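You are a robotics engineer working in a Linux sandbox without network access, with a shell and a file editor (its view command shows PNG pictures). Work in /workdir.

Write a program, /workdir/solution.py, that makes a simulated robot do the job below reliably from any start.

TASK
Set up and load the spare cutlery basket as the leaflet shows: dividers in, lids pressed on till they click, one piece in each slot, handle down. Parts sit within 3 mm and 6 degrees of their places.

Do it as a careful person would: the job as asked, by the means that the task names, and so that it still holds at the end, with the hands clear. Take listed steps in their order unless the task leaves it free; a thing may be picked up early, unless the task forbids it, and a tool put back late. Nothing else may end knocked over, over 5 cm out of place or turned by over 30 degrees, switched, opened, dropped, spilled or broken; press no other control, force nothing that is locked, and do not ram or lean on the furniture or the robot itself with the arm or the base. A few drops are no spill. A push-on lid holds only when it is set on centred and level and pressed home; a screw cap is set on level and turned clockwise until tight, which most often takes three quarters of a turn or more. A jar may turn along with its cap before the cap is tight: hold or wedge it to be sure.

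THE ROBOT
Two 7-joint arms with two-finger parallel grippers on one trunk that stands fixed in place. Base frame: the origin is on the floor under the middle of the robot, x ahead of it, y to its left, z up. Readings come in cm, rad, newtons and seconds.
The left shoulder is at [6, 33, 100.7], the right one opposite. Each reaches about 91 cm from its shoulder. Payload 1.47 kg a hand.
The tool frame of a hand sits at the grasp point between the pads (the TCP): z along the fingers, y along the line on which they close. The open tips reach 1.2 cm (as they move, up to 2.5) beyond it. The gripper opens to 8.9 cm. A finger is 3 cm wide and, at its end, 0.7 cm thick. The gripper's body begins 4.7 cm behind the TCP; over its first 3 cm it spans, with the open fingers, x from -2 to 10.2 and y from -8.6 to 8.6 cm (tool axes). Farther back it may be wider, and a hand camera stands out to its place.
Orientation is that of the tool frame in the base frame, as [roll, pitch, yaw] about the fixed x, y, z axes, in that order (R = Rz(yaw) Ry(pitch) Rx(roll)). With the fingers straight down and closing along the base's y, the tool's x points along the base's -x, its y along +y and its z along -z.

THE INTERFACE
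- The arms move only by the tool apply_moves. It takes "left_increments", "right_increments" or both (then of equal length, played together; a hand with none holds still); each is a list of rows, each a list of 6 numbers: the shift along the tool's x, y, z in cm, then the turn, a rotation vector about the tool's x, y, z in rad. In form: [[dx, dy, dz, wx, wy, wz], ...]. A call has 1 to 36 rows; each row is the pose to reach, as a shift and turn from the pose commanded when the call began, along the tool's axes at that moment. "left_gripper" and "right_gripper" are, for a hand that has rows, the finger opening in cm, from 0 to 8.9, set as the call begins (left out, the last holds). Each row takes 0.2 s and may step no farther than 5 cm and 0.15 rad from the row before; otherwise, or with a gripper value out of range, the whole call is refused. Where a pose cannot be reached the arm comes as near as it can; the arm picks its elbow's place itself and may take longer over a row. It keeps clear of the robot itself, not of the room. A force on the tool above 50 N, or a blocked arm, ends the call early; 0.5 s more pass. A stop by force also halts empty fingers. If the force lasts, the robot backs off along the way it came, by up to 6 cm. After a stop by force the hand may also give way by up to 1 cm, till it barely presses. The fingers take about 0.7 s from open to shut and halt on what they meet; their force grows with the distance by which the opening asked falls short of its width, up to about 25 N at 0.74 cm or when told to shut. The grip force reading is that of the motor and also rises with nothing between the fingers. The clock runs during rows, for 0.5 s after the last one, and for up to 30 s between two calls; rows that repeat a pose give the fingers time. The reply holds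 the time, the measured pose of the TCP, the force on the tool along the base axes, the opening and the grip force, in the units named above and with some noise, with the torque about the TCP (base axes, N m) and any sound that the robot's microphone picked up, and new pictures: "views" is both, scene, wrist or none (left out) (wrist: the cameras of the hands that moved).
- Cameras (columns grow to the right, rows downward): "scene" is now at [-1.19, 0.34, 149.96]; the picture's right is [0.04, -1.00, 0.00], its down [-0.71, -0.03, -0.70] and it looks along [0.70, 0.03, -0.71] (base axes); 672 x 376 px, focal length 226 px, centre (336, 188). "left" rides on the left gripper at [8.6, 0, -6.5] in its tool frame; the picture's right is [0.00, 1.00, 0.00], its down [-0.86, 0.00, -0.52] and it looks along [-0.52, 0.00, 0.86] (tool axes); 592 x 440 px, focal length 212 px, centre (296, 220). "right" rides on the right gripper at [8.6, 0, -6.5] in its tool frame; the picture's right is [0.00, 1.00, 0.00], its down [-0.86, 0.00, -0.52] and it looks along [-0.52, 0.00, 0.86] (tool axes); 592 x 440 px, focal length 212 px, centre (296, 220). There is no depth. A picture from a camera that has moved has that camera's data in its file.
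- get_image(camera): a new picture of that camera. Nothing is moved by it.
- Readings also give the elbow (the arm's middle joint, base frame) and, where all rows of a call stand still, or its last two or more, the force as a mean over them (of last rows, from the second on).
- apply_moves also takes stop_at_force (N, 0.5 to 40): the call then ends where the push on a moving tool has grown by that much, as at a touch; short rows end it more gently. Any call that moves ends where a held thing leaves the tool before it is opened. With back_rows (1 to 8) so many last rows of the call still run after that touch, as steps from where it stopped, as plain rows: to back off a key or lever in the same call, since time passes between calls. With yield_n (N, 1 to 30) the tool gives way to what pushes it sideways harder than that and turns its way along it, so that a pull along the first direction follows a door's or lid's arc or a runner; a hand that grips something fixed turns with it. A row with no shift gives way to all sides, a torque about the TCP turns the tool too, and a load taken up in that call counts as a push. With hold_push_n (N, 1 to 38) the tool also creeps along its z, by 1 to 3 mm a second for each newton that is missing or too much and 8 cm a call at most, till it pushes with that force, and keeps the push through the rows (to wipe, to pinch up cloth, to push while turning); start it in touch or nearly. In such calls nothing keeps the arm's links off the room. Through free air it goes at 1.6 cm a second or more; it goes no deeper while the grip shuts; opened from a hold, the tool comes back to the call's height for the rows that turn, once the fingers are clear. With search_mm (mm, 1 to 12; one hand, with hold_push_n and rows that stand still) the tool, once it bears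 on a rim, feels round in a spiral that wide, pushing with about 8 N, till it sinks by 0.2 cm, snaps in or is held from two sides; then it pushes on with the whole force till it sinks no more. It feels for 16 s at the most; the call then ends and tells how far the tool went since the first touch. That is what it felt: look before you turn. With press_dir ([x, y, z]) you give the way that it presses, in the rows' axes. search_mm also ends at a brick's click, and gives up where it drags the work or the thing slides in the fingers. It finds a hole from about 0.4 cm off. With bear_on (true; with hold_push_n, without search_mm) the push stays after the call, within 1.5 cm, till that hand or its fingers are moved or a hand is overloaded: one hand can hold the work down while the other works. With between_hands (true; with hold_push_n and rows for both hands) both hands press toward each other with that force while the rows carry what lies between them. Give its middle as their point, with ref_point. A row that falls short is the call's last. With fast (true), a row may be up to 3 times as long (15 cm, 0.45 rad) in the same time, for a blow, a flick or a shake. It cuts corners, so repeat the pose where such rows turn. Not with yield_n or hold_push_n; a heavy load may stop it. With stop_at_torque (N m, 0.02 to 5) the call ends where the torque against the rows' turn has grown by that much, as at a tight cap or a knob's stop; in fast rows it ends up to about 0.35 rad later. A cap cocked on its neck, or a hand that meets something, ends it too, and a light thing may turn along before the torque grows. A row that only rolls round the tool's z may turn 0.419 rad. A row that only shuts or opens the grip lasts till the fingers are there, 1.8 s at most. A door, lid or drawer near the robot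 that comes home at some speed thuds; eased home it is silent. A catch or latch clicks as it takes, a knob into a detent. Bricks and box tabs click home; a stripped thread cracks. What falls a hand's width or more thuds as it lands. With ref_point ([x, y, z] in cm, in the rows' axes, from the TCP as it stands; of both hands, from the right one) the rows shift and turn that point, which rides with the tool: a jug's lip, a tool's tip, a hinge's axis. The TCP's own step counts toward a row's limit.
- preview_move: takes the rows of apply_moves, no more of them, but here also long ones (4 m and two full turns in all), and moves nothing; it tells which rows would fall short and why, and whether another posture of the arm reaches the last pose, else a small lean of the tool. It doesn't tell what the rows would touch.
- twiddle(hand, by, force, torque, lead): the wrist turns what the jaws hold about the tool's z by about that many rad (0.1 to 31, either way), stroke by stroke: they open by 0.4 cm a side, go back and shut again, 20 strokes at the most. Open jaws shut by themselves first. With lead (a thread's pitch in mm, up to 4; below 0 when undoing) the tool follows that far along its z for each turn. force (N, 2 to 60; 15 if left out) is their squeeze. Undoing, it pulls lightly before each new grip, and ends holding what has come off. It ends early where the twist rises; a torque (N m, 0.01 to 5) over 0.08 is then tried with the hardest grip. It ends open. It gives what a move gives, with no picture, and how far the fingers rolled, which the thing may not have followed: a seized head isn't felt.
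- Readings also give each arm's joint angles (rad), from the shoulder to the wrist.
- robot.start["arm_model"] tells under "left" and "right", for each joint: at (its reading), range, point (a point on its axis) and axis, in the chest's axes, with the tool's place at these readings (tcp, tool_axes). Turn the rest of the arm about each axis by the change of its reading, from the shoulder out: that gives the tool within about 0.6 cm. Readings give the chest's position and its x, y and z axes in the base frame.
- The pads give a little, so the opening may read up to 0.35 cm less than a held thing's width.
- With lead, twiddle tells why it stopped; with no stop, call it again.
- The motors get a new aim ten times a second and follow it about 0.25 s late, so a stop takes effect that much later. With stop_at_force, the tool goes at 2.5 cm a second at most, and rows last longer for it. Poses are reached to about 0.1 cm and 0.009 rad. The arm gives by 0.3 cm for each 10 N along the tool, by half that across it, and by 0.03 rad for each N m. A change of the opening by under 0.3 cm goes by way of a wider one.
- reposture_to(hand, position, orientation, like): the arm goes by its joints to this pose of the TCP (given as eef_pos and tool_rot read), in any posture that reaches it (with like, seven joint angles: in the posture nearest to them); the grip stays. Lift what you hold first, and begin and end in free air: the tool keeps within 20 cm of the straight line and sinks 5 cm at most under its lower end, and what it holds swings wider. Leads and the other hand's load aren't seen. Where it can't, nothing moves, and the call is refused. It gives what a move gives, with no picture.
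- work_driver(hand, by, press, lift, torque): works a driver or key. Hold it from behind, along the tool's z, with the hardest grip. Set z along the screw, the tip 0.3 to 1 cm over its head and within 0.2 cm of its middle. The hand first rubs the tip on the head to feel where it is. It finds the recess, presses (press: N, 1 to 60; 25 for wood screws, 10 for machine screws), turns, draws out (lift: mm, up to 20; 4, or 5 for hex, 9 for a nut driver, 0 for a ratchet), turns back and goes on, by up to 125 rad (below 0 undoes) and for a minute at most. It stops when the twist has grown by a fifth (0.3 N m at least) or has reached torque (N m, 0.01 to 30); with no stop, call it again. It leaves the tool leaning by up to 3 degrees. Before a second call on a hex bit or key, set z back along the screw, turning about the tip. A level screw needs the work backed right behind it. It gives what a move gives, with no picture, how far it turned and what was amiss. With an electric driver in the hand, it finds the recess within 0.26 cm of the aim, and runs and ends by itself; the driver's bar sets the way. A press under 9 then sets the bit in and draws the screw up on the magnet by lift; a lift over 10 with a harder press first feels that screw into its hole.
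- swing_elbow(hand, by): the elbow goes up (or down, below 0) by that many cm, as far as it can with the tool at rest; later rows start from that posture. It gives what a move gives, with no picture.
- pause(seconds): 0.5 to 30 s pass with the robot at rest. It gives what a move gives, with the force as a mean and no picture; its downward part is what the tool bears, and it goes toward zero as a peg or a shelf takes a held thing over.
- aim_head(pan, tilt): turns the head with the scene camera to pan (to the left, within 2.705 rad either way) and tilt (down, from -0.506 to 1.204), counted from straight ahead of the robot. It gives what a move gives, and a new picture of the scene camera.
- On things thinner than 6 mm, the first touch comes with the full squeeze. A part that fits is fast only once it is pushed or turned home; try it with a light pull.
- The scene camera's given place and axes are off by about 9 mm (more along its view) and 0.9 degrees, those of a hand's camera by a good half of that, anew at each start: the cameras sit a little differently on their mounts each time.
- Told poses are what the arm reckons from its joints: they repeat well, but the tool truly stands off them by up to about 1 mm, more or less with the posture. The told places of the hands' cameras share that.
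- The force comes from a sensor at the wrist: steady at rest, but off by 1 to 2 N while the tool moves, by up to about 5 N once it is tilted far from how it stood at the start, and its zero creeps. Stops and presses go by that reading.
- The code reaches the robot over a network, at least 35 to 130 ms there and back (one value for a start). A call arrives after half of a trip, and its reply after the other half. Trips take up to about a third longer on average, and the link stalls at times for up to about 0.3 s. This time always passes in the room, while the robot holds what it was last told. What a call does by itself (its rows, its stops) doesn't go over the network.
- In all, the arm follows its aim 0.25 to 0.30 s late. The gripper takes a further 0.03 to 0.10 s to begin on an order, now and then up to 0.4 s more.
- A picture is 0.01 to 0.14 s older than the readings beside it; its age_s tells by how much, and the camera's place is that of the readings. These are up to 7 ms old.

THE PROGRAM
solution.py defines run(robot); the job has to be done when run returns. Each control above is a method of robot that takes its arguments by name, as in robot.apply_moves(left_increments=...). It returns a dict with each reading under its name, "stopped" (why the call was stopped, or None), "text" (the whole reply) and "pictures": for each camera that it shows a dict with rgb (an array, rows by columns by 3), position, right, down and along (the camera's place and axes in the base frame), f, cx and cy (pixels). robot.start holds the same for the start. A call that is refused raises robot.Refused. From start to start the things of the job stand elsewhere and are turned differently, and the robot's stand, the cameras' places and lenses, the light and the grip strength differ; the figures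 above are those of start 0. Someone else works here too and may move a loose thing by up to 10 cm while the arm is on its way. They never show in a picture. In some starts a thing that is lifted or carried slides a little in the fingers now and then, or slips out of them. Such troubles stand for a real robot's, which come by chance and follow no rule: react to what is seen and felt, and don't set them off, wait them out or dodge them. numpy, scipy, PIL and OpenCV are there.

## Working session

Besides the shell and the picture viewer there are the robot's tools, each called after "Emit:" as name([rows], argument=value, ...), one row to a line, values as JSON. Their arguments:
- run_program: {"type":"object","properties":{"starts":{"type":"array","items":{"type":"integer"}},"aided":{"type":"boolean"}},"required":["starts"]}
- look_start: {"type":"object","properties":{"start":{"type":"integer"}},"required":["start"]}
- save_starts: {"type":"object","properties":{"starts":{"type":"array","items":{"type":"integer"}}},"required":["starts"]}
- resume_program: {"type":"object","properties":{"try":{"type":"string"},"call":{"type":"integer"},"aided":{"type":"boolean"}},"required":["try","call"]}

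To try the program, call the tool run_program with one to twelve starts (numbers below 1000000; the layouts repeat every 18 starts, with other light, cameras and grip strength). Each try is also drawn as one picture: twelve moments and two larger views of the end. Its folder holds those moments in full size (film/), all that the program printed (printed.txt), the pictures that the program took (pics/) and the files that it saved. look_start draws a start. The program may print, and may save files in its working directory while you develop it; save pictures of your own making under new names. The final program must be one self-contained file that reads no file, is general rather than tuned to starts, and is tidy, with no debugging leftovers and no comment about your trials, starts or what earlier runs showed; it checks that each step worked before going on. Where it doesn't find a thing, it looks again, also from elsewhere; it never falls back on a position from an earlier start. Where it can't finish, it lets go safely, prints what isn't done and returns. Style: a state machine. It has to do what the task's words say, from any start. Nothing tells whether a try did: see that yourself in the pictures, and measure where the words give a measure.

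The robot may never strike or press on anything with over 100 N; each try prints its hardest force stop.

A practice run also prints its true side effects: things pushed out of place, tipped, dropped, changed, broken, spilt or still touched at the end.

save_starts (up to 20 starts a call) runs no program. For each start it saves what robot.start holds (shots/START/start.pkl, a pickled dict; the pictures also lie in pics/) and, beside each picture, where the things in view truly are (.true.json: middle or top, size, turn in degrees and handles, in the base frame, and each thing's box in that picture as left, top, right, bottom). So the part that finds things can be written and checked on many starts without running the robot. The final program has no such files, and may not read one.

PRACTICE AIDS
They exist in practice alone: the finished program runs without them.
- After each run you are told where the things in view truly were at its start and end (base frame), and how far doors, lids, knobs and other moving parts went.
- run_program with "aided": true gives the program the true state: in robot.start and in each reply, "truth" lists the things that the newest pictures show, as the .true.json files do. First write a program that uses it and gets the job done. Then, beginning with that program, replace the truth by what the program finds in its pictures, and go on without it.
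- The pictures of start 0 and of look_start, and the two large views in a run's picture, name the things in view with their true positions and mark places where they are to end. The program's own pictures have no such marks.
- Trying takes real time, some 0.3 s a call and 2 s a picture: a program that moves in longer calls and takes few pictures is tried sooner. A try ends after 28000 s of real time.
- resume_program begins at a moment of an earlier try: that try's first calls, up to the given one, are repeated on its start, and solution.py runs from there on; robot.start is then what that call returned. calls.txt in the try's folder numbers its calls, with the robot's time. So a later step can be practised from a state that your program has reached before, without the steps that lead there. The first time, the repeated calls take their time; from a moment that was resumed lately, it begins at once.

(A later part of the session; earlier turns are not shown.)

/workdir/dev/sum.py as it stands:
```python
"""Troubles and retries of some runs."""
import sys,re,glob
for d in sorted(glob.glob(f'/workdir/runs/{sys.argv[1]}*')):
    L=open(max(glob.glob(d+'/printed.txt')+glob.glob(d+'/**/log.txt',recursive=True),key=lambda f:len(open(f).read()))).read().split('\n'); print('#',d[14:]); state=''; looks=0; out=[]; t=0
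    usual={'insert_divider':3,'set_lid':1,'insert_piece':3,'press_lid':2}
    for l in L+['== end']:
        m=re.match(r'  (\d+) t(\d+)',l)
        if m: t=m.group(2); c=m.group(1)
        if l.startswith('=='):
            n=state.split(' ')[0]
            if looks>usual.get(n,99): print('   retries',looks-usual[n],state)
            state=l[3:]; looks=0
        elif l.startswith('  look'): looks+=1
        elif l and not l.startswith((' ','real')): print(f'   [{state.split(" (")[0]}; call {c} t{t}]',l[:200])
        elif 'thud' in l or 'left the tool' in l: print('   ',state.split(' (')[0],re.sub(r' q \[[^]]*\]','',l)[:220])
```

```bash
cd /workdir; sed -n 1,270p src/f_job.py
```

```text
# ---------------------------------------------------------------- the job

class State(Enum):
    FIND_BASKET = auto()
    CALIBRATE = auto()
    INSPECT = auto()
    SEARCH = auto()
    SURVEY = auto()
    CHOOSE = auto()
    DRAG = auto()
    PICK = auto()
    LAY_DOWN = auto()
    INSERT_DIVIDER = auto()
    SET_LID = auto()
    PRESS_LID = auto()
    HAND_OVER = auto()
    INSERT_PIECE = auto()
    RECOVER = auto()
    FINISH = auto()
    DONE = auto()


# For each step: how often it may go wrong, how often a grip may be set about, and how often the table is searched.
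MOST_TROUBLES, MOST_TRIES, MOST_SEARCHES = 7, 14, 3


class Job:
    """The state machine.  Each state has a method of its name, which gives the next state."""

    def __init__(self, robot):
        link = Link(robot)
        self.arms = [Arm(link, "left"), Arm(link, "right")]
        self.bench, self.todo = Bench(), list(STEPS)
        self.parked, self.calibrated = [], []
        self.plan = self.arm = None
        self.troubles, self.tried, self.searches, self.overview = [], [], 0, []

    def run(self, state=State.FIND_BASKET):
        while state is not State.DONE:
            try:
                state = getattr(self, state.name.lower())()
            except Exception as trouble:
                print(f"{self.todo[0].label if self.todo else 'at the end'}: {trouble}")
                self.troubles.append(trouble)
                state = State.DONE if state is State.FINISH else State.RECOVER

    # ------------------------------------------------------------ helpers

    @property
    def step(self):
        return self.todo[0]

    def other(self, arm):
        return self.arms[arm is self.arms[0]]

    def hands(self):
        return [one for arm in self.arms for one in boxes_at(arm.pose, hand_boxes(arm.opening), 0.15)]

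    def lacking(self, kind, parts):
        """Whether fewer of a kind are among these parts than are still needed."""
        return sum(part.kind is kind for part in parts) < sum(step.kind is kind for step in self.todo)

    def go(self, arm, goal):
        """Bring one hand to a pose, with the other out of the way unless it offers a part."""
        other = self.other(arm)
        if not other.load:
            self.park(other)
        self.parked = [side for side in self.parked if side != arm.side]
        arm.travel(goal, [TABLE] + self.bench.obstacles() + boxes_at(other.pose, other.boxes()))

    def park(self, arm):
        if arm.side not in self.parked:
            other = self.other(arm)
            arm.travel(camera_at((40, 40 * arm.sign, MAT_Z + 39), -40 * arm.sign, 15),
                       [TABLE] + self.bench.obstacles() + boxes_at(other.pose, other.boxes()))
            self.parked.append(arm.side)

    def look_from(self, place, lean=31):
        """A picture from a place, straight down unless the hand leans more, by the hand that gets there best."""
        arms = [arm for arm in self.arms if arm.load] or self.arms
        options = [(arm, camera_at(place, way, lean)) for arm in arms for way in (0, -35 * arm.sign)]
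        costs = [arm.linkage.strains(np.array([tool]))[0] + 0.02 * abs(place[1] - 33 * arm.sign)
                 + 0.01 * abs(heading(tool)) for arm, tool in options]
        arm, tool = cheapest(options, costs, "look there")
        if not arm.load:
            arm.open(0.0)
        self.go(arm, tool)
        return arm.look()

    def lid_place(self):
        """Where the lid of this step's bay lies on the basket."""
        return next(part.pose for part in self.bench.fitted
                    if part.kind is LID and abs(part.pose[1, 3] - self.step.place[1, 3]) < 1)

    def pressing(self, arm, pose):
        """The tool's pose with its finger tips on top of this step's divider or lid, near the middle."""
        top = self.step.kind.top
        presses = [Grip(tool_over(1.5 * np.cos(np.radians(lean)), top + corner_drop(lean), lean), dislike)
                   for lean, dislike in ((20, 0.0), (30, 0.2), (42, 0.6))]
        return pose @ cheapest(presses, grip_costs(arm, pose, presses), "press there").tool

    def step_done(self, pose):
        """Note the part as fitted.  Fallen parts may have leant on it, so they are to be found anew."""
        self.bench.fitted.append(Part(self.todo.pop(0).kind, pose))
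        self.bench.loose = [part for part in self.bench.loose if not part.fallen]
        self.troubles, self.tried, self.searches = [], [], 0
        return State.CHOOSE

    # ------------------------------------------------------------ finding

    def find_basket(self):
        middle = np.array((68, -4)) if self.bench.basket is None else self.bench.basket[:2, 3]
        for x, y in middle + ((0, 0), (0, 24), (0, -24), (10, 0), (-10, 0)):
            if self.bench.find_basket(self.look_from((x - 14, y, MAT_Z + 40)), (x, y)):
                if self.arm:
                    return self.use_load() if self.arm.load else State.INSPECT
                for arm in self.arms:
                    arm.linkage.wall_y = placed(self.bench.home, WALL.pose[:3, 3] + WALL.half)[1]
                return State.CALIBRATE
        raise Trouble("the basket is nowhere to be seen")

    def calibrate(self):
        """Each hand looks at the basket's rim from several sides, to learn how its camera sits."""
        for arm in sorted(self.arms, key=lambda arm: arm.side in self.parked):
            if arm.side in self.calibrated:
                continue
            side = arm.sign
            tools = [camera_at(placed(self.bench.basket, (x, y * side, BASKET.top + z)), way * side, lean)
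                     for x, y, z, way, lean in ((-5, 2, 20, 0, 31), (-10, 10, 20, -90, 45),
                                                (-18, 4, 13, -170, -35), (-11, 13, 17, 90, -10))]
            arm.open(0.0)
            views = []
            for tool, strain in zip(tools, arm.linkage.strains(np.array(tools))):
                if np.isfinite(strain):
                    self.go(arm, tool)
                    views.append(arm.look())
            arm.correction, fit = calibrate(views, self.bench.basket)
            if len(views) < 2 or fit.share < 0.62:
                raise Trouble(f"the {arm.side} camera's pictures of the basket do not agree")
            self.bench.basket = levelled(fit.pose, MAT_Z)
            self.calibrated.append(arm.side)
        return State.SEARCH

    def inspect(self):
        """After trouble, look or feel whether this step's part has come to its place all the same."""
        arm, kind, place = self.arm, self.step.kind, self.step.place
        if kind in PIECES:
            view = self.look_from(placed(self.bench.basket, (place[0, 3] - 20, place[1, 3], 27)), lean=55)
            there = stands_out(view, kind, self.bench.sight_basket(view) @ place)
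            return self.step_done(place) if there else State.SEARCH
        tool = self.pressing(arm, self.bench.basket @ place)
        arm.open(0.0)
        self.go(arm, raised(tool, 8))
        arm.move((raised(tool, 1), 0.5), (raised(tool, -1), 0.2), limit=8)
        height = arm.pose[2, 3] - tool[2, 3]
        arm.move((raised(tool, max(height, 0) + 7) @ shift(-5), 3))
        if kind is LID:
            return State.PRESS_LID if -0.5 < height < 1.0 else State.SEARCH
        return self.step_done(place) if abs(height) < 0.45 else State.SEARCH

    def search(self):
        """Look the table over for loose parts, each time from other places.

        Each picture serves for the stretch below it, and for the rest where glare hides a handle from above.
        """
        x, z, y = ((-21, 32, 33), (-12, 38, 26), (-26, 27, 38))[self.searches % 3]
        bench, wanted, parts = self.bench, self.step.kind, []
        self.searches, self.overview = self.searches + 1, []
        stretches = [(y, 33), (0, 0), (-y, -33)]
        for camera_y, middle_y in stretches[::-1] if "left" in self.parked else stretches:
            self.overview.append(self.look_from(placed(bench.home, (x, camera_y, z))))
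            for kind in {step.kind for step in self.todo}:
                bench.gather(parts, self.overview[-1], kind, middle_y, 26 if middle_y else 16)
        for view in self.overview:
            if wanted in PIECES and self.lacking(wanted, parts):
                bench.gather(parts, view, wanted, 0, 59)
        covered = [part for part in bench.loose if part.kind is not wanted and self.lacking(part.kind, parts)
                   and is_new(part, parts)]
        if wanted not in PIECES and len(self.troubles) > 1 and self.tried:
            parts = [part for part in parts if part.kind is not wanted or is_new(part, [self.plan.part])]
        bench.note_loose(parts + covered)
        return State.SURVEY if wanted not in PIECES and self.lacking(wanted, parts) else State.CHOOSE

    def survey(self):
        """Look from several sides at grey that no known part explains: a missing part may have fallen there."""
        bench, kind = self.bench, self.step.kind
        for x, y, _ in stray_spots(self.overview, bench.obstacles(), bench.worktop)[:2]:
            views = []
            for ahead, aside, lean in ((0, 14, 20), (-7, 0, 20), (8, 0, 0), (0, -14, 20)):
                with suppress(NoWay):
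                    views.append(self.look_from((x + ahead, y + aside, MAT_Z + 24), lean))
            pose = find_fallen(views, kind, (x, y), bench.obstacles(), bench.worktop) if len(views) > 1 else None
            if pose is not None:
                bench.loose.insert(0, Part(kind, pose))
            if not self.lacking(kind, bench.loose):
                break
        return State.CHOOSE

    # ------------------------------------------------------------ taking a part

    def choose(self):
        """Settle the part, arm and grip for the next step."""
        if not self.todo or len(self.tried) >= MOST_TRIES:
            return State.FINISH
        kind = self.step.kind
        if self.lacking(kind, self.bench.loose) and self.searches < MOST_SEARCHES:
            return State.SEARCH
        if not any(part.kind is kind for part in self.bench.loose):
            raise Trouble(f"no loose {kind.name} is to be seen")
        plan = plan_step(self.bench, self.arms, self.step, self.tried)
        if np.isinf(plan.cost):
            return State.DRAG
        self.plan, self.arm, plan.arm.heard = plan, plan.arm, ""
        return State.PICK

    def drag(self):
        """With shut finger tips on its face, pull a part that no grip can reach to where there is more room."""
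        part = max((part for part in self.bench.loose if part.kind is self.step.kind), key=lambda part: part.fallen)
        arm, tool, pull = plan_drag(self.bench, self.arms, part)
        self.plan, self.arm = Plan(0, arm, part), arm
        self.tried.append(tool)
        arm.open(0.0)
        self.go(arm, raised(tool, 8))
        arm.move((raised(tool, 3), 2.5))
        if arm.move((raised(tool, 1), 0.4), (raised(tool, -0.6), 0.2), limit=3):
            arm.move((pull @ arm.pose, 0.4), push=4)
        arm.move((raised(arm.pose, 8), 3))
        return State.SEARCH

    def pick(self):
        """Look at the part again from just above, then take it.  Wide open fingers first feel for the mat."""
        arm, part, kind = self.arm, self.plan.part, self.step.kind
        planned = settled(part.pose) @ turn("z", self.plan.flip)
        grip = kind.grips(planned)[self.plan.grip]
        self.tried.append(planned @ grip.tool)
        arm.open(grip.opening)
        self.go(arm, backed(planned @ grip.tool, 9))
        part.pose = self.bench.sight_loose(arm.look(), part, planned)
        grip = kind.grips(part.pose)[self.plan.grip]
        crowded = np.isinf(approach_cost(kind, part.pose, grip, self.bench.obstacles(but=part)))
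        if crowded or apart(part.pose, planned)[1] > 15:
            return State.CHOOSE
        tool, feeling = part.pose @ grip.tool, grip.sink > 0.3
        arm.move((backed(tool, 3), 3))
        touched = arm.move((backed(tool, 0.6), 0.5), (backed(tool, -(grip.sink + 0.35) * feeling), 0.2), limit=4)
        if touched:
            short = (arm.pose - tool)[:3, 3] @ (backed(tool, 1) - tool)[:3, 3] + grip.sink
            if short > grip.slack:
                raise Trouble(f"the fingers met something above the {kind.name}")
            tool = backed(tool, short - 0.6 * grip.sink + 0.05)
        if touched or feeling:
            arm.move((tool, 1))
        arm.close(Part(kind, inverse(tool) @ part.pose), grip)
        self.bench.loose.remove(part)
        if kind is DIVIDER and not part.fallen:
            self.bench.stands.append(part.pose)
        if kind in PIECES and arm.opening < grip.width:
            # It lay on its side: laid down askew, it will topple flat.
            arm.roll_load(30)
            self.plan = self.plan._replace(relay=True)
        arm.move((raised(tool, 2), 1), (raised(tool, 6), 2.5))
        return self.use_load()

    def use_load(self):
        """The state that goes on with the part in the hand."""
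        if self.plan.relay:
            return State.LAY_DOWN
        if not self.arm.grip.last:
            return State.HAND_OVER
        return {DIVIDER: State.INSERT_DIVIDER, LID: State.SET_LID}.get(self.step.kind, State.INSERT_PIECE)
```

```bash
cd /workdir; sed -n 271,520p src/f_job.py
```

```text
    def lay_down(self):
        """Put the part down, to be taken by the other hand or anew by the same one."""
        self.set_aside(self.arm, self.other(self.plan.arm) if self.plan.relay else self.plan.arm)
        return State.CHOOSE

    def set_aside(self, arm, taker):
        """Set the load down for the taker.  A divider that does not stand there is to be found anew."""
        kind, opening, spot = arm.load.kind, arm.grip.opening, plan_spot(self.bench, arm, taker)
        tool = arm.setting_down(spot)
        self.go(arm, raised(tool, 6))
        arm.move((raised(tool, 2), 2.5))
        arm.move((raised(tool, 0.6), 0.3), (raised(tool, -1), 0.15), limit=3)
        arm.open(opening)
        if kind is DIVIDER and Part(kind, spot).fallen:
            self.searches = 0
        else:
            self.bench.loose.insert(0, Part(kind, spot))
        arm.move((raised(tool, 8), 3))

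    def hand_over(self):
        """One hand offers the part over the mat, and the other takes it with a grip for putting it in."""
        giver, taker = self.arm, self.other(self.arm)
        cost, grip, offer = plan_passing(self.bench, giver, giver.grip, taker, self.step)
        if np.isinf(cost):
            raise NoWay("there is no way to hand the part over")
        self.go(giver, giver.holding_at(offer))
        taker.open(grip.opening)
        self.go(taker, offer @ grip.tool @ shift(z=-5.5))
        for leeway in (1.0, 1.0, 1.4, 2.0):
            self.sight_offer(giver, taker)
            tool = giver.pose @ giver.load.pose @ grip.tool
            distance, angle = apart(tool, offer @ grip.tool)
            if distance < leeway and angle < 4 * leeway:
                break
            giver.move((giver.holding_at(offer), 1.5))
        else:
            raise Trouble("the part does not stay as it is offered")
        taker.move((tool @ shift(z=-3.5), 2))
        if taker.move((tool, 0.5), limit=4):
            raise Trouble("the fingers met the offered part")
        taker.close(Part(giver.load.kind, inverse(grip.tool)), grip)
        self.arm = taker
        giver.open(giver.grip.opening)
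        giver.move((backed(giver.pose, 6) @ shift(z=-1), 2.5))
        return self.use_load()

    def sight_offer(self, giver, taker):
        """Measure how the offered part sits in the giver's fingers."""
        if giver.load.kind is DIVIDER:
            giver.match_divider(giver.look(), (0.4, 0.05, 0.5, 5, 12, 1))
        else:
            views, hands = (giver.look(), taker.look()), self.hands()
            against_mat = views[1].camera[2, 2] < 0
            giver.match_load(views, (1.5, 0.6, 24, 0), hands, head=against_mat)
            giver.sight_load(views[:1], (0.15, 0.2, 0.1, 0.5, 0.5, 0.7), hands, 6.0)
            if against_mat:
                with suppress(Trouble):
                    giver.sight_load(views[1:], (0.15, 0.2, 0.1, 0.3, 1.5, 0.3), hands, 10.0, giver.load.kind.head)

    # ------------------------------------------------------------ dividers and lids

    def insert_divider(self):
        """Hold the divider over its grooves, where the other hand sees how it sits, and feel it in.

        Both cameras see the basket, by which the one's picture is brought in line with the other's.
        """
        arm, watcher, place = self.arm, self.other(self.arm), self.step.place
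        mouth = BASKET.top - BASKET.floor
        above = raised(self.bench.basket @ place, mouth + 3.5)
        self.go(arm, arm.holding_at(above))
        tools = [above @ turn("z", way * watcher.sign) @ camera_at((-17, 0, 13), 0, lean)
                 for way in (-90, -70, -55) for lean in (60, 72)]
        self.go(watcher, cheapest(tools, watcher.linkage.strains(np.array(tools)), "see the divider's face"))
        for aside in ((0, 0), (0.12, 0), (-0.12, 0), (0, 0.12), (0, -0.12)):
            view, screens = watcher.look(), self.hands() + arm.load.boxes(arm.pose, 0.15)
            watched = self.bench.sight_basket(view, screens)
            basket = self.bench.sight_basket(arm.look(), screens)
            view.camera = levelled(basket, 0) @ inverse(levelled(watched, 0)) @ view.camera
            arm.match_divider(view, (1, 0, 1, 0, 7, 0))
            seat = arm.holding_at(basket @ shift(*aside) @ place)
            arm.move((raised(seat, mouth + 2), 2), (raised(seat, mouth + 0.5), 1))
            if not arm.move((raised(seat, mouth - 1.2), 0.15), limit=4):
                break
            arm.move((raised(seat, mouth + 3.5), 1))
        else:
            raise Trouble("the divider does not go into its grooves")
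        arm.move((raised(seat, 0.6), 0.5), (raised(seat, -0.4), 0.15), limit=6)
        if arm.pose[2, 3] > seat[2, 3] + 2:
            raise Trouble("the divider sticks half way")
        arm.open(arm.grip.opening)
        arm.move((raised(seat, 8), 3))
        view = arm.look()
        goal = self.bench.sight_basket(view) @ place
        fit = refine([view], goal, DIVIDER, (0.1, 0.3, 0.3, 0.1, 2, 2), reach=4.0, pivot=shift(z=DIVIDER.top))
        if fit.share < 0.4 or apart(fit.pose, goal)[0] > 0.5:
            raise Trouble("the divider is not seen in its grooves")
        return self.step_done(place)

    def set_lid(self):
        """Lower the lid over its two pegs; if it comes to rest on top of them, lift it and aim anew."""
        arm, place = self.arm, self.step.place
        self.go(arm, raised(arm.holding_at(self.bench.basket @ place), 3.5))
        for aside in ((0, 0), (0, 0), (0, 0), (0.25, 0), (-0.25, 0), (0, 0.25), (0, -0.25)):
            view = arm.look()
            arm.sight_load([view], (0.4, 0.2, 0.3, 1, 5, 1))
            basket = self.bench.sight_basket(view, arm.load.boxes(arm.pose, 0.15))
            seat = arm.holding_at(basket @ shift(*aside) @ place)
            distance, angle = apart(arm.pose, raised(seat, 3.2))
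            if distance < 0.9 and angle < 2.5:
                arm.move((raised(seat, 1.3), 1))
                arm.move((raised(seat, -0.3), 0.1), limit=5)
                if arm.pose[2, 3] < seat[2, 3] + 0.5:
                    break
            arm.move((raised(seat, 3), 1))
        else:
            raise Trouble("the lid does not go over its pegs")
        arm.open(arm.grip.opening)
        arm.move((raised(seat, 7), 3))
        return State.PRESS_LID

    def press_lid(self):
        """Press on the lid's middle, beside the slot, till it clicks."""
        arm, place = self.arm, self.step.place
        basket, lid, share = self.bench.sight_lid(arm.look(), place)
        if share < 0.5 or np.linalg.norm((lid - place)[:2, 3]) > 0.35:
            raise Trouble("the lid is not seen over its pegs")
        tool = self.pressing(arm, basket @ place)
        arm.move((raised(tool, 4), 3), grip=2.6)
        for force in (20, 30):
            arm.move((raised(tool, 0.9), 2))
            arm.move((raised(tool, -1.5), 0.12), limit=force)
            if "snap" in arm.heard or "click" in arm.heard:
                break
        else:
            raise Trouble("the lid did not click")
        arm.move((raised(tool, 7) @ shift(-5), 3))
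        _, lid, share = self.bench.sight_lid(arm.look(), place)
        if share < 0.5 or apart(lid, place)[0] > 0.35:
            raise Trouble("the lid is not home")
        return self.step_done(shift(*lid[:2, 3], BASKET.top))

    # ------------------------------------------------------------ cutlery

    def insert_piece(self):
        """Lower the handle into its slot leaning, one corner first; draw that to the walls and right it.

        Where it touches tells how far off the lid truly is; if it then jams, it stood on the lid's top.
        """
        arm, kind, along = self.arm, self.step.kind, self.step.place[0, 3]
        slot = shift(along, 0, BASKET.floor - BASKET.top) @ turn("y", -90)
        corner = shift(along - kind.half_thickness, -kind.width / 2, LID.top)

        def holding(x, y, z, lean=1.0):
            """The tool's pose for the handle's corner this far from its place in the slot's mouth."""
            leaning = corner @ shift(x, y, z) @ turn("y", -14 * lean) @ turn("x", 10 * lean) @ inverse(corner)
            return arm.holding_at(lid @ leaning @ raised(slot, MOUTH))

        lid = self.bench.basket @ self.lid_place()
        self.go(arm, holding(-10.5 - along, 0, 3.5))
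        view = arm.look()
        arm.sight_hanging(view)
        if shows_back(view, arm.pose @ arm.load.pose, kind):
            arm.roll_load(180)
            return State.LAY_DOWN
        self.bench.sight_basket(view, arm.load.boxes(arm.pose, 0.15))
        basket = self.bench.basket
        lid = basket @ self.lid_place()
        arm.move((holding(LID.slots[-1] - along, 0.35, 3.3), 2.5), (holding(0.33, 0.35, 1.8), 1.5))
        tops = [0.0]
        for x in (0.33, 0.33, 0.33, 0.6, 0.0, 0.33):
            view = arm.look()
            arm.sight_hanging(view)
            lid, share = refine([view], basket @ self.lid_place(), LID, (0.15, 0.15, 0.01, 0.01, 0.01, 0.5),
                                arm.load.boxes(arm.pose, 0.15) + self.bench.standing(basket), 5.0)
            if share < 0.4:
                raise Displaced("the slot is not where it was")
            lid = view.lifted(lid, corner[:3, 3], np.median(tops))
            distance, angle = apart(arm.pose, holding(0.33, 0.35, 1.8))
            if distance < 1.2 and angle < 4:
                if arm.move((holding(x, 0.35, 0.7), 0.4), (holding(x, 0.35, -1.0), 0.1), limit=2.5):
                    z = (arm.pose - holding(x, 0.35, 0))[2, 3]
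                    tops.append(np.median(tops) + z)
                    lid = view.lifted(lid, corner[:3, 3], 0.8 * (z + 0.19))
                z = (arm.pose - holding(x, 0.35, 0))[2, 3]
                righting = [(holding(-0.2, -0.2, z - 0.6 * part, 1 - part), 2) for part in (0.25, 0.5, 0.75, 1)]
                if not arm.move((holding(-0.2, -0.2, z), 0.15), *righting, (holding(0, 0, z - 1.4, 0), 0.3), limit=7):
                    break
                arm.move((raised(arm.pose, 2), 0.5))
            arm.move((holding(0.33, 0.35, 1.8), 1.5))
        else:
            raise Trouble("the handle does not go into its slot")
        seat, opening = arm.holding_at(lid @ slot), kind.head.width + 1.0
        hand, standing = skin(hand_boxes(opening), 0.4), self.bench.standing(basket)
        height = next((height for height in np.arange(0.2, 4, 0.25)
                       if clearance(placed(raised(seat, height), hand), standing) > 0.4), 4.0)
        arm.move((raised(seat, height), 0.5), limit=5)
        if arm.pose[2, 3] > seat[2, 3] + height + 2:
            raise Trouble("the handle sticks in its slot")
        arm.open(opening)
        arm.move((arm.pose @ shift(z=-4), 2), (raised(arm.pose @ shift(z=-6), 2), 2.5))
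        view = arm.look()
        if not stands_out(view, kind, self.bench.sight_basket(view) @ self.lid_place() @ slot):
            raise Trouble("the piece is not seen in its slot")
        return self.step_done(self.lid_place() @ slot)

    # ------------------------------------------------------------ trouble, and the end

    def clear_hands(self):
        for arm in sorted(self.arms, key=lambda arm: bool(arm.load)):
            if arm.side not in self.parked:
                arm.back_off()

    def recover(self):
        """Get the hands clear and take stock anew.  A load is put down, or by turns taken on by another way."""
        if len(self.troubles) > MOST_TROUBLES:
            return State.FINISH
        self.clear_hands()
        if not (self.arm and self.arm.load) or isinstance(self.troubles[-1], Displaced):
            return State.FIND_BASKET
        blocked = [isinstance(trouble, NoWay) for trouble in self.troubles]
        if blocked[-1] and sum(blocked) % 2:
            self.park(self.arm)
            return self.use_load()
        return State.LAY_DOWN

    def finish(self):
        undone = [step.label for step in self.todo]
        print("Not done: " + ", ".join(undone) if undone else "The basket is set up and loaded.")
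        if self.troubles:
            with suppress(Trouble):
                self.clear_hands()
        for arm in self.arms:
            try:
                if arm.load:
                    self.set_aside(arm, arm)
                self.park(arm)
            except Trouble as trouble:
                print(f"The {arm.side} hand stays where it is: {trouble}")
        return State.DONE


def run(robot):
    Job(robot).run()
```

```bash
cd /workdir; export OMP_NUM_THREADS=1; python3 dev/sum.py 024 | cut -c1-220 | head -80; cat dev/build.py
```

```text
# 024_start100
   retries 1 set_lid lid 4 (call 172, cpu 69, real 664)
   [finish ; call 595 t1126] The basket is set up and loaded.
# 024_start101
    pick divider 3   81 t196 r app 5 [47.38, -15.66, 88.08] F [0.0, 0.1, 0.5] w 0.0 stopped in row 5 (right hand): the held thing left the tool; the commanded pose is now the measured one
   [pick divider 3; call 81 t196] divider 3: the part slipped out of the fingers
    press_lid lid 3   186 t401 l app 4 [62.47, -15.46, 87.08] F [-0.5, 0.1, 1.4] w 2.6 stopped in row 3 (left hand): the held thing left the tool; the commanded pose is now the measured one
   [press_lid lid 3; call 186 t401] lid 3: the left arm was stopped: stopped in row 3 (left hand): the held thing left the tool; the commanded pose is now the measured one
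   [finish ; call 645 t1307] The basket is set up and loaded.
# 024_start102
   [pick lid 4; call 168 t367] lid 4: the fingers did not get hold of the lid
   [set_lid lid 4; call 223 t462] lid 4: the lid does not go over its pegs
   retries 6 set_lid lid 4 (call 192, cpu 79, real 724)
   retries 2 set_lid lid 4 (call 238, cpu 88, real 835)
   retries 1 insert_piece dinner fork 2 (call 313, cpu 105, real 1045)
   [finish ; call 651 t1318] The basket is set up and loaded.
# 024_start103
   [finish ; call 574 t1111] The basket is set up and loaded.
# 024_start104
   [finish ; call 571 t1137] The basket is set up and loaded.
# 024_start105
    press_lid lid 2   151 t312 r app 4 [77.33, -4.39, 87.03] F [-0.7, 0.9, 1.7] w 2.59 stopped in row 3 (right hand): the held thing left the tool; the commanded pose is now the measured one
   [press_lid lid 2; call 151 t312] lid 2: the right arm was stopped: stopped in row 3 (right hand): the held thing left the tool; the commanded pose is now the measured one
   [pick cake fork 2; call 473 t944] cake fork 2: the fingers met something above the cake fork
   [finish ; call 693 t1384] The basket is set up and loaded.
# 024_start106
    press_lid lid 1   115 t264 r app 4 [62.86, 1.42, 86.99] F [0.3, 0.0, 1.7] w 2.6 stopped in row 3 (right hand): the held thing left the tool; the commanded pose is now the measured one
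   [press_lid lid 1; call 115 t264] lid 1: the right arm was stopped: stopped in row 3 (right hand): the held thing left the tool; the commanded pose is now the measured one
   retries 1 insert_piece coffee spoon 1 (call 501, cpu 149, real 1605)
   [finish ; call 586 t1186] The basket is set up and loaded.
# 024_start107
   retries 1 insert_piece coffee spoon 2 (call 592, cpu 187, real 1854)
   [finish ; call 642 t1301] The basket is set up and loaded.
# 024_start96
   [pick divider 3; call 80 t198] divider 3: the part slipped out of the fingers
    hand_over dinner fork 2   247 t515 l app 9 [41.53, 31.65, 100.33] F [0.5, 0.1, 0.0] w 0.0 heard: thud stopped in row 9 (left hand): the held thing left the tool; the commanded pose is now the measured one
   [hand_over dinner fork 2; call 247 t515] dinner fork 2: the part slipped out of the fingers
   [insert_piece cake fork 3; call 547 t1095] cake fork 3: the handle does not go into its slot
   retries 4 insert_piece cake fork 3 (call 520, cpu 164, real 1638)
   retries 4 insert_piece cake fork 3 (call 594, cpu 186, real 1838)
   [insert_piece coffee spoon 3; call 718 t1424] coffee spoon 3: reposture_to was refused: it found no way there; nothing moved
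   [recover coffee spoon 3; call 721 t1425] coffee spoon 3: reposture_to was refused: it found no way there; nothing moved
   [insert_piece coffee spoon 3; call 755 t1486] coffee spoon 3: the part slipped out of the fingers
   [finish ; call 817 t1608] The basket is set up and loaded.
# 024_start97
   retries 1 set_lid lid 4 (call 173, cpu 74, real 683)
   [finish ; call 576 t1125] The basket is set up and loaded.
# 024_start98
   retries 1 set_lid lid 1 (call 108, cpu 64, real 527)
   [finish ; call 644 t1254] The basket is set up and loaded.
# 024_start99
    set_lid lid 1   106 t240 l rep  [49.3, 38.6, 84.49] F [0.4, -0.3, 0.4] w 0.0 stopped (left hand): the held thing left the tool; the commanded pose is now the measured one
   [set_lid lid 1; call 106 t240] lid 1: the part slipped out of the fingers
    set_lid lid 1   133 t297 l rep  [66.8, 6.62, 89.85] F [-0.6, -0.3, 0.5] w 0.0 stopped (left hand): the held thing left the tool; the commanded pose is now the measured one
   [set_lid lid 1; call 133 t297] lid 1: the part slipped out of the fingers
   [finish ; call 643 t1280] The basket is set up and loaded.
import sys,glob
text=''.join(open(f).read() for f in sorted(glob.glob('/workdir/src/*.py')))
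if len(sys.argv)>1:
    text+=open('/workdir/dev/hooks.py').read()+'\nSTOP = '+(sys.argv[2] if len(sys.argv)>2 else 'None')+'\nDROP = '+(sys.argv[3] if len(sys.argv)>3 else 'None')+'\n'
if len(sys.argv)>4: text+=open(sys.argv[4]).read()
open('/workdir/solution.py','w').write(text)
compile(text,'solution.py','exec'); print(text.count('\n'),'lines')
```

```bash
cd /workdir; export OMP_NUM_THREADS=1; python3 dev/tl.py 024_start96 505 560 | cut -c1-200
```

```text
== hand_over cake fork 3 (call 506
 match moved [ 0.15 0. -0.6 ] [-0. 20. 0.]
 fit cake fork share 0.88 at [43.09 4.71 79.85] [-0.12 20.05 89.81]
 fit Head share 0.93 at [42.91 -2.35 82.38] [-0.09 18.67 89.87]
 match moved [ 0. 0. -0.2] [0. 0. 0.]
 fit cake fork share 0.97 at [43.23 4.9 81.78] [ 0.16 -0.03 89.93]
 fit Head share 1.00 at [43.08 -2.49 81.77] [ 0.16 0.14 90.02]
== insert_piece cake fork 3 (call 520
 match moved [-0.15 -0. 0. ] [ 0. -2. -0.8]
 fit cake fork share 0.72 at [ 47.24 -11.7 94.4 ] [ 148.54 -70.98 -147.07]
 twist -1.4
 shows back False
 match moved [0. 0. 0.] [0. 0. 0.]
 fit cake fork share 0.61 at [ 54.41 -11.34 92.8 ] [ 145.19 -72.58 -143.29]
 twist -2.2
 fit lid share 0.89 at [ 59.26 -10.41 82.7 ] [ 0. -0. 0.58]
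  528 t1063 l app 21 [52.25, -12.72, 97.87] F [0.7, 0.8, 1.3] w 1.79 stopped in row 14 (left hand): the force on the tool changed 
  529 t1067 l app 14 [55.16, -10.82, 98.4] F [-0.1, 0.8, 1.3] w 1.79 stopped in row 12 (left hand): the force on the tool changed 
 match moved [0.15 0. 0. ] [ 0. 1. -1.6]
 fit cake fork share 0.72 at [ 54.16 -11.35 92.98] [ 139.23 -72.6 -137.06]
 twist -13.5
 fit lid share 0.89 at [ 59.26 -10.38 82.7 ] [ 0. -0. 0.52]
  533 t1074 l app 22 [52.28, -12.79, 97.59] F [0.3, 0.2, 1.2] w 1.79 stopped in row 16 (left hand): the force on the tool changed 
  534 t1077 l app 13 [53.91, -11.66, 98.24] F [0.8, 1.6, 1.5] w 1.76 stopped in row 9 (left hand): the force on the tool changed b
 match moved [-0.15 0. 0. ] [-0. -3. -1.6]
 fit cake fork share 0.51 at [ 54.8 -11.33 92.69] [ 147.41 -69.36 -146.06]
 twist -12.4
 fit lid share 0.90 at [ 59.3 -10.41 82.7 ] [-0. -0. 0.48]
 match moved [ 0.15 -0. -0. ] [0. 1. 0.]
 fit cake fork share 0.55 at [ 54.42 -11.46 92.8 ] [ 139.88 -72.55 -137.68]
 twist -9.6
 fit lid share 0.82 at [ 59.23 -10.4 82.7 ] [-0. -0. 0.58]
  540 t1085 l app 22 [52.64, -12.57, 97.79] F [0.6, 0.9, 1.6] w 1.76 stopped in row 15 (left hand): the force on the tool changed 
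  541 t1089 l app 16 [54.27, -11.26, 98.41] F [0.7, 1.2, 1.3] w 0.19 stopped in row 12 (left hand): the force on the tool changed 
 match moved [0.75 0. 0. ] [-0. -9. 3.2]
 fit cake fork share 0.53 at [ 55.02 -11.98 93.79] [ 161.5 -65.89 -160.44]
 twist 4.1
 fit lid share 0.91 at [ 59.25 -10.42 82.7 ] [-0. -0. 0.51]
 match moved [0. 0. 0.] [0. 5. 0.8]
 fit cake fork share 0.42 at [ 54.03 -11.61 92.59] [ 133.8 -77.08 -132.09]
 twist 9.8
 fit lid share 0.85 at [ 59.25 -10.4 82.7 ] [-0. -0. 0.49]
cake fork 3: the handle does not go into its slot
== lay_down cake fork 3 (call 549
  554 t1113 l app 17 [42.83, 13.03, 77.62] F [0.2, 1.1, -0.1] w 0.19 stopped in row 9 (left hand): the force on the tool changed b
 plan left [43.02 -1.14 75.25 0. 0. 90. ] cost 3.74 (0, np.int64(2), np.False_)
== pick cake fork 3 (call 556
 fit cake fork share 0.50 at [42.33 5.46 75.84] [ 0.42 0.77 89.77]
 fit cake fork share 0.42 at [42.35 6.17 74.89] [ 0.12 -0.04 92.62]
 match moved [ 0.15 -0. -0.4 ] [0. 0. 0.]
 fit cake fork share 0.56 at [42.38 5.64 75.55] [-0. -0. 92.07]
 plan left [42.66 -1.96 75.55 -0. -0. 92.07] cost 4.42 (0, np.int64(5), np.False_)
== pick cake fork 3 (call 558
```

```bash
cd /workdir; sed -n 1,290p src/c_vision.py
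```

```text
# ---------------------------------------------------------------- seeing

# Weights of red, green and blue that bring a colour out against the brown mat and the wood.
TINTS = {"grey": (-0.5, 0, 1), "blue": (-0.5, 0, 0.5), "red": (0.45, -1, 0.55), "yellow": (-0.45, 1, -0.55),
         "green": (-0.45, 1, -0.55), "orange": (0.5, 0, -0.5)}
# The middle and half width of a colour's hues (degrees), and its least saturation.
HUES = {"blue": (224, 26, 0.30), "red": (-3, 15, 0.28), "yellow": (52, 16, 0.55), "green": (122, 44, 0.20)}

# The least likeness at which a divider's holes count as seen.
PLAIN_MESH = 0.36

# A part's pose, and the share of its edges in view that the picture bears out.
Fit = namedtuple("Fit", "pose share")


class View:
    """A picture of a hand camera, with the camera's and the tool's pose."""

    def __init__(self, picture, tool, opening, correction):
        axes = np.array([picture["right"], picture["down"], picture["along"]], float).T
        self.told = pose_of(picture["position"], Rotation.from_matrix(axes).as_matrix())
        self.camera, self.tool = self.told @ correction, tool
        self.focal, self.centre = picture["f"], np.array([picture["cx"], picture["cy"]]) - 0.5
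        rgb = np.asarray(picture["rgb"], np.float32)
        self.rgb = cv2.GaussianBlur(rgb, (0, 0), 0.7)
        self.sharp = cv2.cvtColor(self.rgb, cv2.COLOR_RGB2YCrCb)
        self.hand = boxes_at(tool, [one for one in hand_boxes(opening) if one.pose[0, 3] < 2], 0.15)

    def project(self, points, camera=None):
        local = placed(inverse(self.camera if camera is None else camera), points)
        return local[..., :2] / np.maximum(local[..., 2:], 0.01) * self.focal + self.centre

    def on_level(self, pixels, z):
        """Where the rays through some pixels meet the level z."""
        rays = np.c_[(pixels - self.centre) / self.focal, np.ones(len(pixels))] @ self.camera[:3, :3].T
        return self.camera[:3, 3] + rays * (z - self.camera[2, 3]) / np.minimum(rays[:, 2:], -1e-3)

    def lifted(self, pose, point, height):
        """A pose moved along the line of sight to one of its points, till it lies that much higher."""
        sight = placed(pose, point) - self.camera[:3, 3]
        return shift(*sight * height / sight[2]) @ pose

    def shows(self, points, boxes=(), camera=None):
        """Which points are in the picture, with neither the hand nor these boxes before them."""
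        camera = self.camera if camera is None else camera
        pixels = self.project(points, camera)
        inside = (pixels > 3).all(1) & (pixels < np.array(self.rgb.shape[1::-1]) - 4).all(1)
        return inside & ~hidden(camera[:3, 3], points, self.hand + list(boxes))

    def tint(self, name):
        return self.rgb @ np.array(TINTS[name], np.float32)

    def tint_at(self, name, points):
        return sample(self.tint(name), self.project(points)[None])[0]

    def coloured(self, name):
        """The pixels that have a handle's colour."""
        middle, width, least = HUES[name]
        red, green, blue = cv2.split(self.rgb)
        hue = np.degrees(np.arctan2(3 ** 0.5 * (green - blue), 2 * red - green - blue))
        saturation = np.ptp(self.rgb, axis=2) / (self.rgb.max(2) + 10)
        amount = self.tint(name) * ((np.abs((hue - middle + 180) % 360 - 180) < width) & (saturation > least))
        return amount > np.maximum(0.35 * cv2.dilate(amount, np.ones((9, 9))), 11)


def sample(image, pixels):
    pixels = pixels.astype(np.float32)
    return cv2.remap(image, pixels[..., 0], pixels[..., 1], cv2.INTER_CUBIC, borderMode=cv2.BORDER_REPLICATE)


def drops_across(image, pixels, normals, reach):
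    """Offsets along each normal, in quarter pixels, and by how much the image falls there."""
    offsets = np.arange(-reach - 0.5, reach + 0.51, 0.25)
    line = pixels[:, None] + offsets[:, None] * normals[:, None]
    sideways = (normals[:, ::-1] * (0.7, -0.7))[:, None]
    profile = (sample(image, line - sideways) + sample(image, line) + sample(image, line + sideways)) / 3
    return offsets[2:-2], profile[:, :-4] - profile[:, 4:]


def lock_on(image, pixels, normals, reach):
    """Offsets along the normals for the shift, turn and scale that best lay the edges on the image."""
    offsets, drops = drops_across(image, pixels, normals, 2 * reach)
    drops = np.clip(cv2.GaussianBlur(drops, (0, 0), sigmaX=3, sigmaY=0.01), -4, 12)
    arms = pixels - pixels.mean(0)
    arms /= np.sqrt((arms ** 2).sum(1).mean())
    effects = np.c_[normals, (arms[:, ::-1] * (1, -1) * normals).sum(1), (arms * normals).sum(1)]
    best, size = np.zeros(4), reach
    for count in (2 * int(reach / 1.5) + 1, 7):
        wide, narrow = np.linspace(-size, size, count), np.linspace(-size, size, 7) * (0.4 if size > 2 else 1)
        tries = best + np.stack(np.meshgrid(wide, wide, narrow, narrow), -1).reshape(-1, 4)
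        columns = np.clip(np.rint((tries @ effects.T - offsets[0]) * 4).astype(int), 0, len(offsets) - 1)
        scores = drops[np.arange(len(pixels)), columns].mean(1) - 0.02 * np.linalg.norm(tries, axis=1)
        best, size = tries[scores.argmax()], 1.5
    return effects @ best


def match_edges(view, camera, pose, kind, screens, reach):
    """Look for a part's edges in a picture: widely by its colour, or closely by sharp contrast.

    Gives the points found (part's frame), their pixels and normals, and how many were looked for.
    """
    edges = kind.edges(placed(inverse(pose), camera[:3, 3]))

    def seen(points):
        return view.project(placed(pose, points), camera)

    pixels = seen(edges.points)
    normals = unit(seen(edges.points + 0.01 * edges.along) - pixels)[:, ::-1] * (1, -1)
    normals *= np.sign(((seen(edges.points + 0.01 * edges.out) - pixels) * normals).sum(1))[:, None]
    beside = placed(pose, edges.points + 0.08 * edges.out + (0, 0, 0.03))
    own = boxes_at(pose, kind.boxes) if kind.tint == "grey" else []
    usable = view.shows(beside, list(screens) + own, camera)
    wall = ((seen(edges.points - edges.wall[:, None] * (0, 0, 1)) - pixels) * normals).sum(1)
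    if reach < 2:
        usable &= (wall < 0.4) | (wall > 2.5)
    points, pixels, normals = edges.points[usable], pixels[usable], normals[usable]
    if len(points) < 12:
        return points[:0], pixels[:0], normals[:0], len(edges.points)
    if reach < 2:
        offsets, drops = drops_across(view.sharp, pixels, normals, reach)
        strength, least = np.linalg.norm(drops, axis=2), 4.0
    else:
        tint = view.tint(kind.tint)
        pixels = pixels + normals * lock_on(tint, pixels, normals, reach)[:, None]
        offsets, strength = drops_across(tint, pixels, normals, 2.0)
        least = 2.5
    peak = strength[:, 1:-1].argmax(1) + 1
    before, top, after = (strength[np.arange(len(peak)), peak + step] for step in (-1, 0, 1))
    found = (top >= before) & (top >= after) & (top > least)
    offset = offsets[peak] + 0.125 * (before - after) / np.minimum(before - 2 * top + after, -1e-6)
    return points[found], (pixels + normals * offset[:, None])[found], normals[found], len(points)


def fit_edges(views, arrange, kind, spread, screens, reach, start=0.0):
    """Find the numbers for which a part's edges lie on those in the pictures.

    arrange(view, numbers) gives the camera's and the part's pose; spread is how far each number may
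    lie from zero.  Gives the numbers and, for each view, the share of the edge points that agree.
    """
    scaled = start / spread
    for radius in (reach, 3.0, 1.6, 1.3):
        matches = [match_edges(view, *arrange(view, scaled * spread), kind, screens, radius) for view in views]
        weight = 0.13 * np.sqrt(sum(len(match[0]) for match in matches) / len(views) + 1)

        def misses(values):
            gaps = []
            for view, (points, pixels, normals, _) in zip(views, matches):
                camera, pose = arrange(view, values * spread)
                gaps.append(((view.project(placed(pose, points), camera) - pixels) * normals).sum(1))
            return gaps

        def softened(values):
            gaps = np.concatenate(misses(values))
            return np.r_[gaps / (1 + (gaps / 0.4) ** 2) ** 0.25, weight * values]

        scaled = least_squares(softened, scaled, max_nfev=25).x
    shares = [(np.abs(gaps) < 0.9).sum() / match[3] for gaps, match in zip(misses(scaled), matches)]
    return scaled * spread, shares


def in_radians(spread):
    return np.r_[spread[:3], np.radians(spread[3:])]


def refine(views, pose, kind, spread, screens=(), reach=8.0, pivot=np.eye(4)):
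    """Fit a part's pose to some pictures; spread is in cm and degrees, along the pivot's axes in the part."""
    def arrange(view, numbers):
        return view.camera, pose @ pivot @ nudge(numbers) @ inverse(pivot)

    numbers, shares = fit_edges(views, arrange, kind, in_radians(spread), screens, reach)
    return Fit(arrange(views[0], numbers)[1], np.mean(shares))


def surest(fits):
    return max(fits, key=lambda fit: fit.share, default=Fit(None, 0.0))


def match_piece(views, pose, piece, pivot, spans, screens=(), head=True):
    """Try all slides and turns of a piece; gives the pose that best fits the colours.

    spans are the most that it may have gone along its length and out of its face, and tilted and veered
    round the pivot.
    """
    ticks = [size * np.arange(-round(span / size), round(span / size) + 1)
             for span, size in zip(spans, (0.15, 0.2, 1, 0.8))]
    steps = np.stack(np.meshgrid(*ticks), -1).reshape(-1, 4)
    moves = np.c_[steps[:, :2], np.radians(steps[:, 2:])] @ np.eye(6)[[0, 2, 4, 5]]
    poses = pose @ pivot @ nudges(moves) @ inverse(pivot)
    scores = -np.linalg.norm(steps * (1.0, 2.0, 0.15, 0.3), axis=1)
    for view in views:
        eye = placed(inverse(pose), view.camera[:3, 3])
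        marks = [(piece.tint, piece.edges(eye)), (piece.tint, piece.rivets(eye)), ("grey", piece.head.rim)]
        for tint, edges in marks if head else marks[:2]:
            usable = view.shows(placed(pose, edges.points), screens)
            if usable.any():
                image, points, out = view.tint(tint), edges.points[usable], 0.17 * edges.out[usable]
                inner, outer = (sample(image, view.project(placed_by_each(poses, side)))
                                for side in (points - out, points + out))
                scores += np.clip((inner - outer) / max(np.percentile(inner - outer, 99), 10), -0.3, 1).sum(1)
    return poses[scores.argmax()]


def lying_pose(view, pose, piece):
    """A piece's pose from close above; its size tells whether it lies on its rails, the mat or the table."""
    pose, middle = levelled(pose, pose[2, 3]), shift(piece.handle / 2)
    eye = placed(inverse(pose), view.camera[:3, 3])
    pose = match_piece([view], pose, piece, middle @ turn("x", -np.degrees(eye[1] / eye[2])), (1.4, 2.4, 0, 0))
    return refine([view], pose, piece, (0.1, 0.3, 0.05, 0.01, 0.01, 1), reach=4.0, pivot=middle).pose


def propped(view, pose, piece, pitch):
    """The pose, head up by pitch degrees and one end on the mat, in which a handle shows on the same line."""
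    middle = shift(piece.handle / 2)
    normal = np.cross(pose[:3, 0], view.camera[:3, 3] - (pose @ middle)[:3, 3])
    centred = levelled(pose @ middle, (pose @ middle)[2, 3])
    _, aside, up = normal @ centred[:3, :3]
    veer = np.degrees(np.arcsin(np.clip(-np.tan(np.radians(pitch)) * up / aside, -1, 1)))
    tilted = centred @ turn("z", veer) @ turn("y", -pitch) @ inverse(middle)
    lowest = placed(tilted, [(0, 0, 0), (piece.length, 0, 0)])[:, 2].min()
    return view.lifted(tilted, middle[:3, 3], MAT_Z + piece.half_thickness - lowest)


def resting_pose(view, pose, piece, props):
    """A piece's pose from close above: level, unless it fits plainly better as leaning on one of these boxes."""
    def contrast(one):
        eye = placed(inverse(one), view.camera[:3, 3])
        return sum(np.mean(view.tint_at(piece.tint, placed(one, marks.points - 0.17 * marks.out))
                           - view.tint_at(piece.tint, placed(one, marks.points + 0.17 * marks.out)))
                   for marks in (piece.edges(eye), piece.rivets(eye)))

    middle, level, leaning = shift(piece.handle / 2), lying_pose(view, pose, piece), []
    for way, pitch in product((pose, pose @ shift(piece.handle) @ turn("z", 180)), (-56, -44, -32, 28, 38, 48, 58)):
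        guess = propped(view, way, piece, pitch)
        if clearance(placed(guess, skin(piece.boxes)), props) < 0.8:
            guess = match_piece([view], guess, piece, middle, (1.2, 0.4, 6, 0), head=False)
            leaning.append(refine([view], guess, piece, (0.1, 0.3, 0.05, 0.01, 1, 1), reach=4.0, pivot=middle).pose)
    return max([level] + leaning, key=lambda one: contrast(one) * (1.25 if one is level else 1))


def twist_of(view, pose, piece):
    """By how many degrees a piece is turned about its length, from the slant of its handle's end."""
    xs, ys = np.arange(-0.45, 0.6, 0.02), np.linspace(-0.45, 0.45, 11)
    face = np.stack(np.meshgrid(xs, ys, [piece.half_thickness], indexing="ij"), -1)[:, :, 0]
    colour = sample(view.tint(piece.tint), view.project(placed(pose, face)))
    off, on = colour[:5].mean(0), colour[-8:].mean(0)
    lengths = 0.02 * np.clip(1.6 * (colour - off) / np.maximum(on - off, 1) - 0.3, 0, 1).sum(0)
    eye = placed(inverse(pose), view.camera[:3, 3])
    return np.degrees(np.polyfit(ys, lengths, 1)[0] * eye[2] / eye[0])


def likely_twist(readings):
    """The twist to go by: a small one is hard to tell, so little of it is believed."""
    mean = np.mean(readings or [0.0])
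    return np.clip(mean ** 3 / (mean ** 2 + 20), -12, 12)


def shows_back(view, pose, piece):
    """Whether a hanging spoon shows its back: that mirrors the brown table near the neck, the hollow near the tip."""
    def brownness(way):
        xs = piece.head_at + way * (piece.length - piece.head_at) * np.linspace(0.3, 0.75, 8)
        points = list(product(xs, piece.head.width * np.linspace(-0.22, 0.22, 9), [0]))
        red, _, blue = np.maximum(sample(view.rgb, view.project(placed(pose, points))[None])[0].T, 0)
        return np.percentile(np.log((red + 8) / (blue + 8)), 85)

    return piece.bulge > 0 and brownness(-1) > brownness(1) + 0.08


def calibrate(views, basket):
    """How a camera truly sits on its mount, and the basket's pose, from several views of the rim.

    In each posture the hand may also stand a little off its readings.  The camera's place along its
    view is the least sure, so the fit begins from several, and takes the views up in either order.
    """
    def arrange(view, numbers):
        astray = shift(*numbers[12:].reshape(-1, 3)[views.index(view)])
        return astray @ view.told @ nudge(numbers), basket @ nudge(numbers[6:])

    spread = np.r_[in_radians((0.7, 0.7, 1.2, 1, 1, 1)), in_radians((0.7, 0.7, 0.02, 0.01, 0.01, 1)),
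                   np.full(3 * len(views), 0.07)]
    results = []
    for along, order in product((0.0, -1.5, -3.0, 1.5), (views, views[:2] + views[:1:-1])):
        numbers, shares = along * np.eye(len(spread))[2], [0.0]
        for count in range(1, len(views) + 1):
            reach = 18.0 if count == 1 else 10.0
            numbers, shares = fit_edges(order[:count], arrange, BASKET, spread, (), reach, numbers)
        results.append((nudge(numbers), Fit(basket @ nudge(numbers[6:]), min(shares))))
    return max(results, key=lambda result: result[1].share)


def scan(view, kind, centre, size, headings):
```

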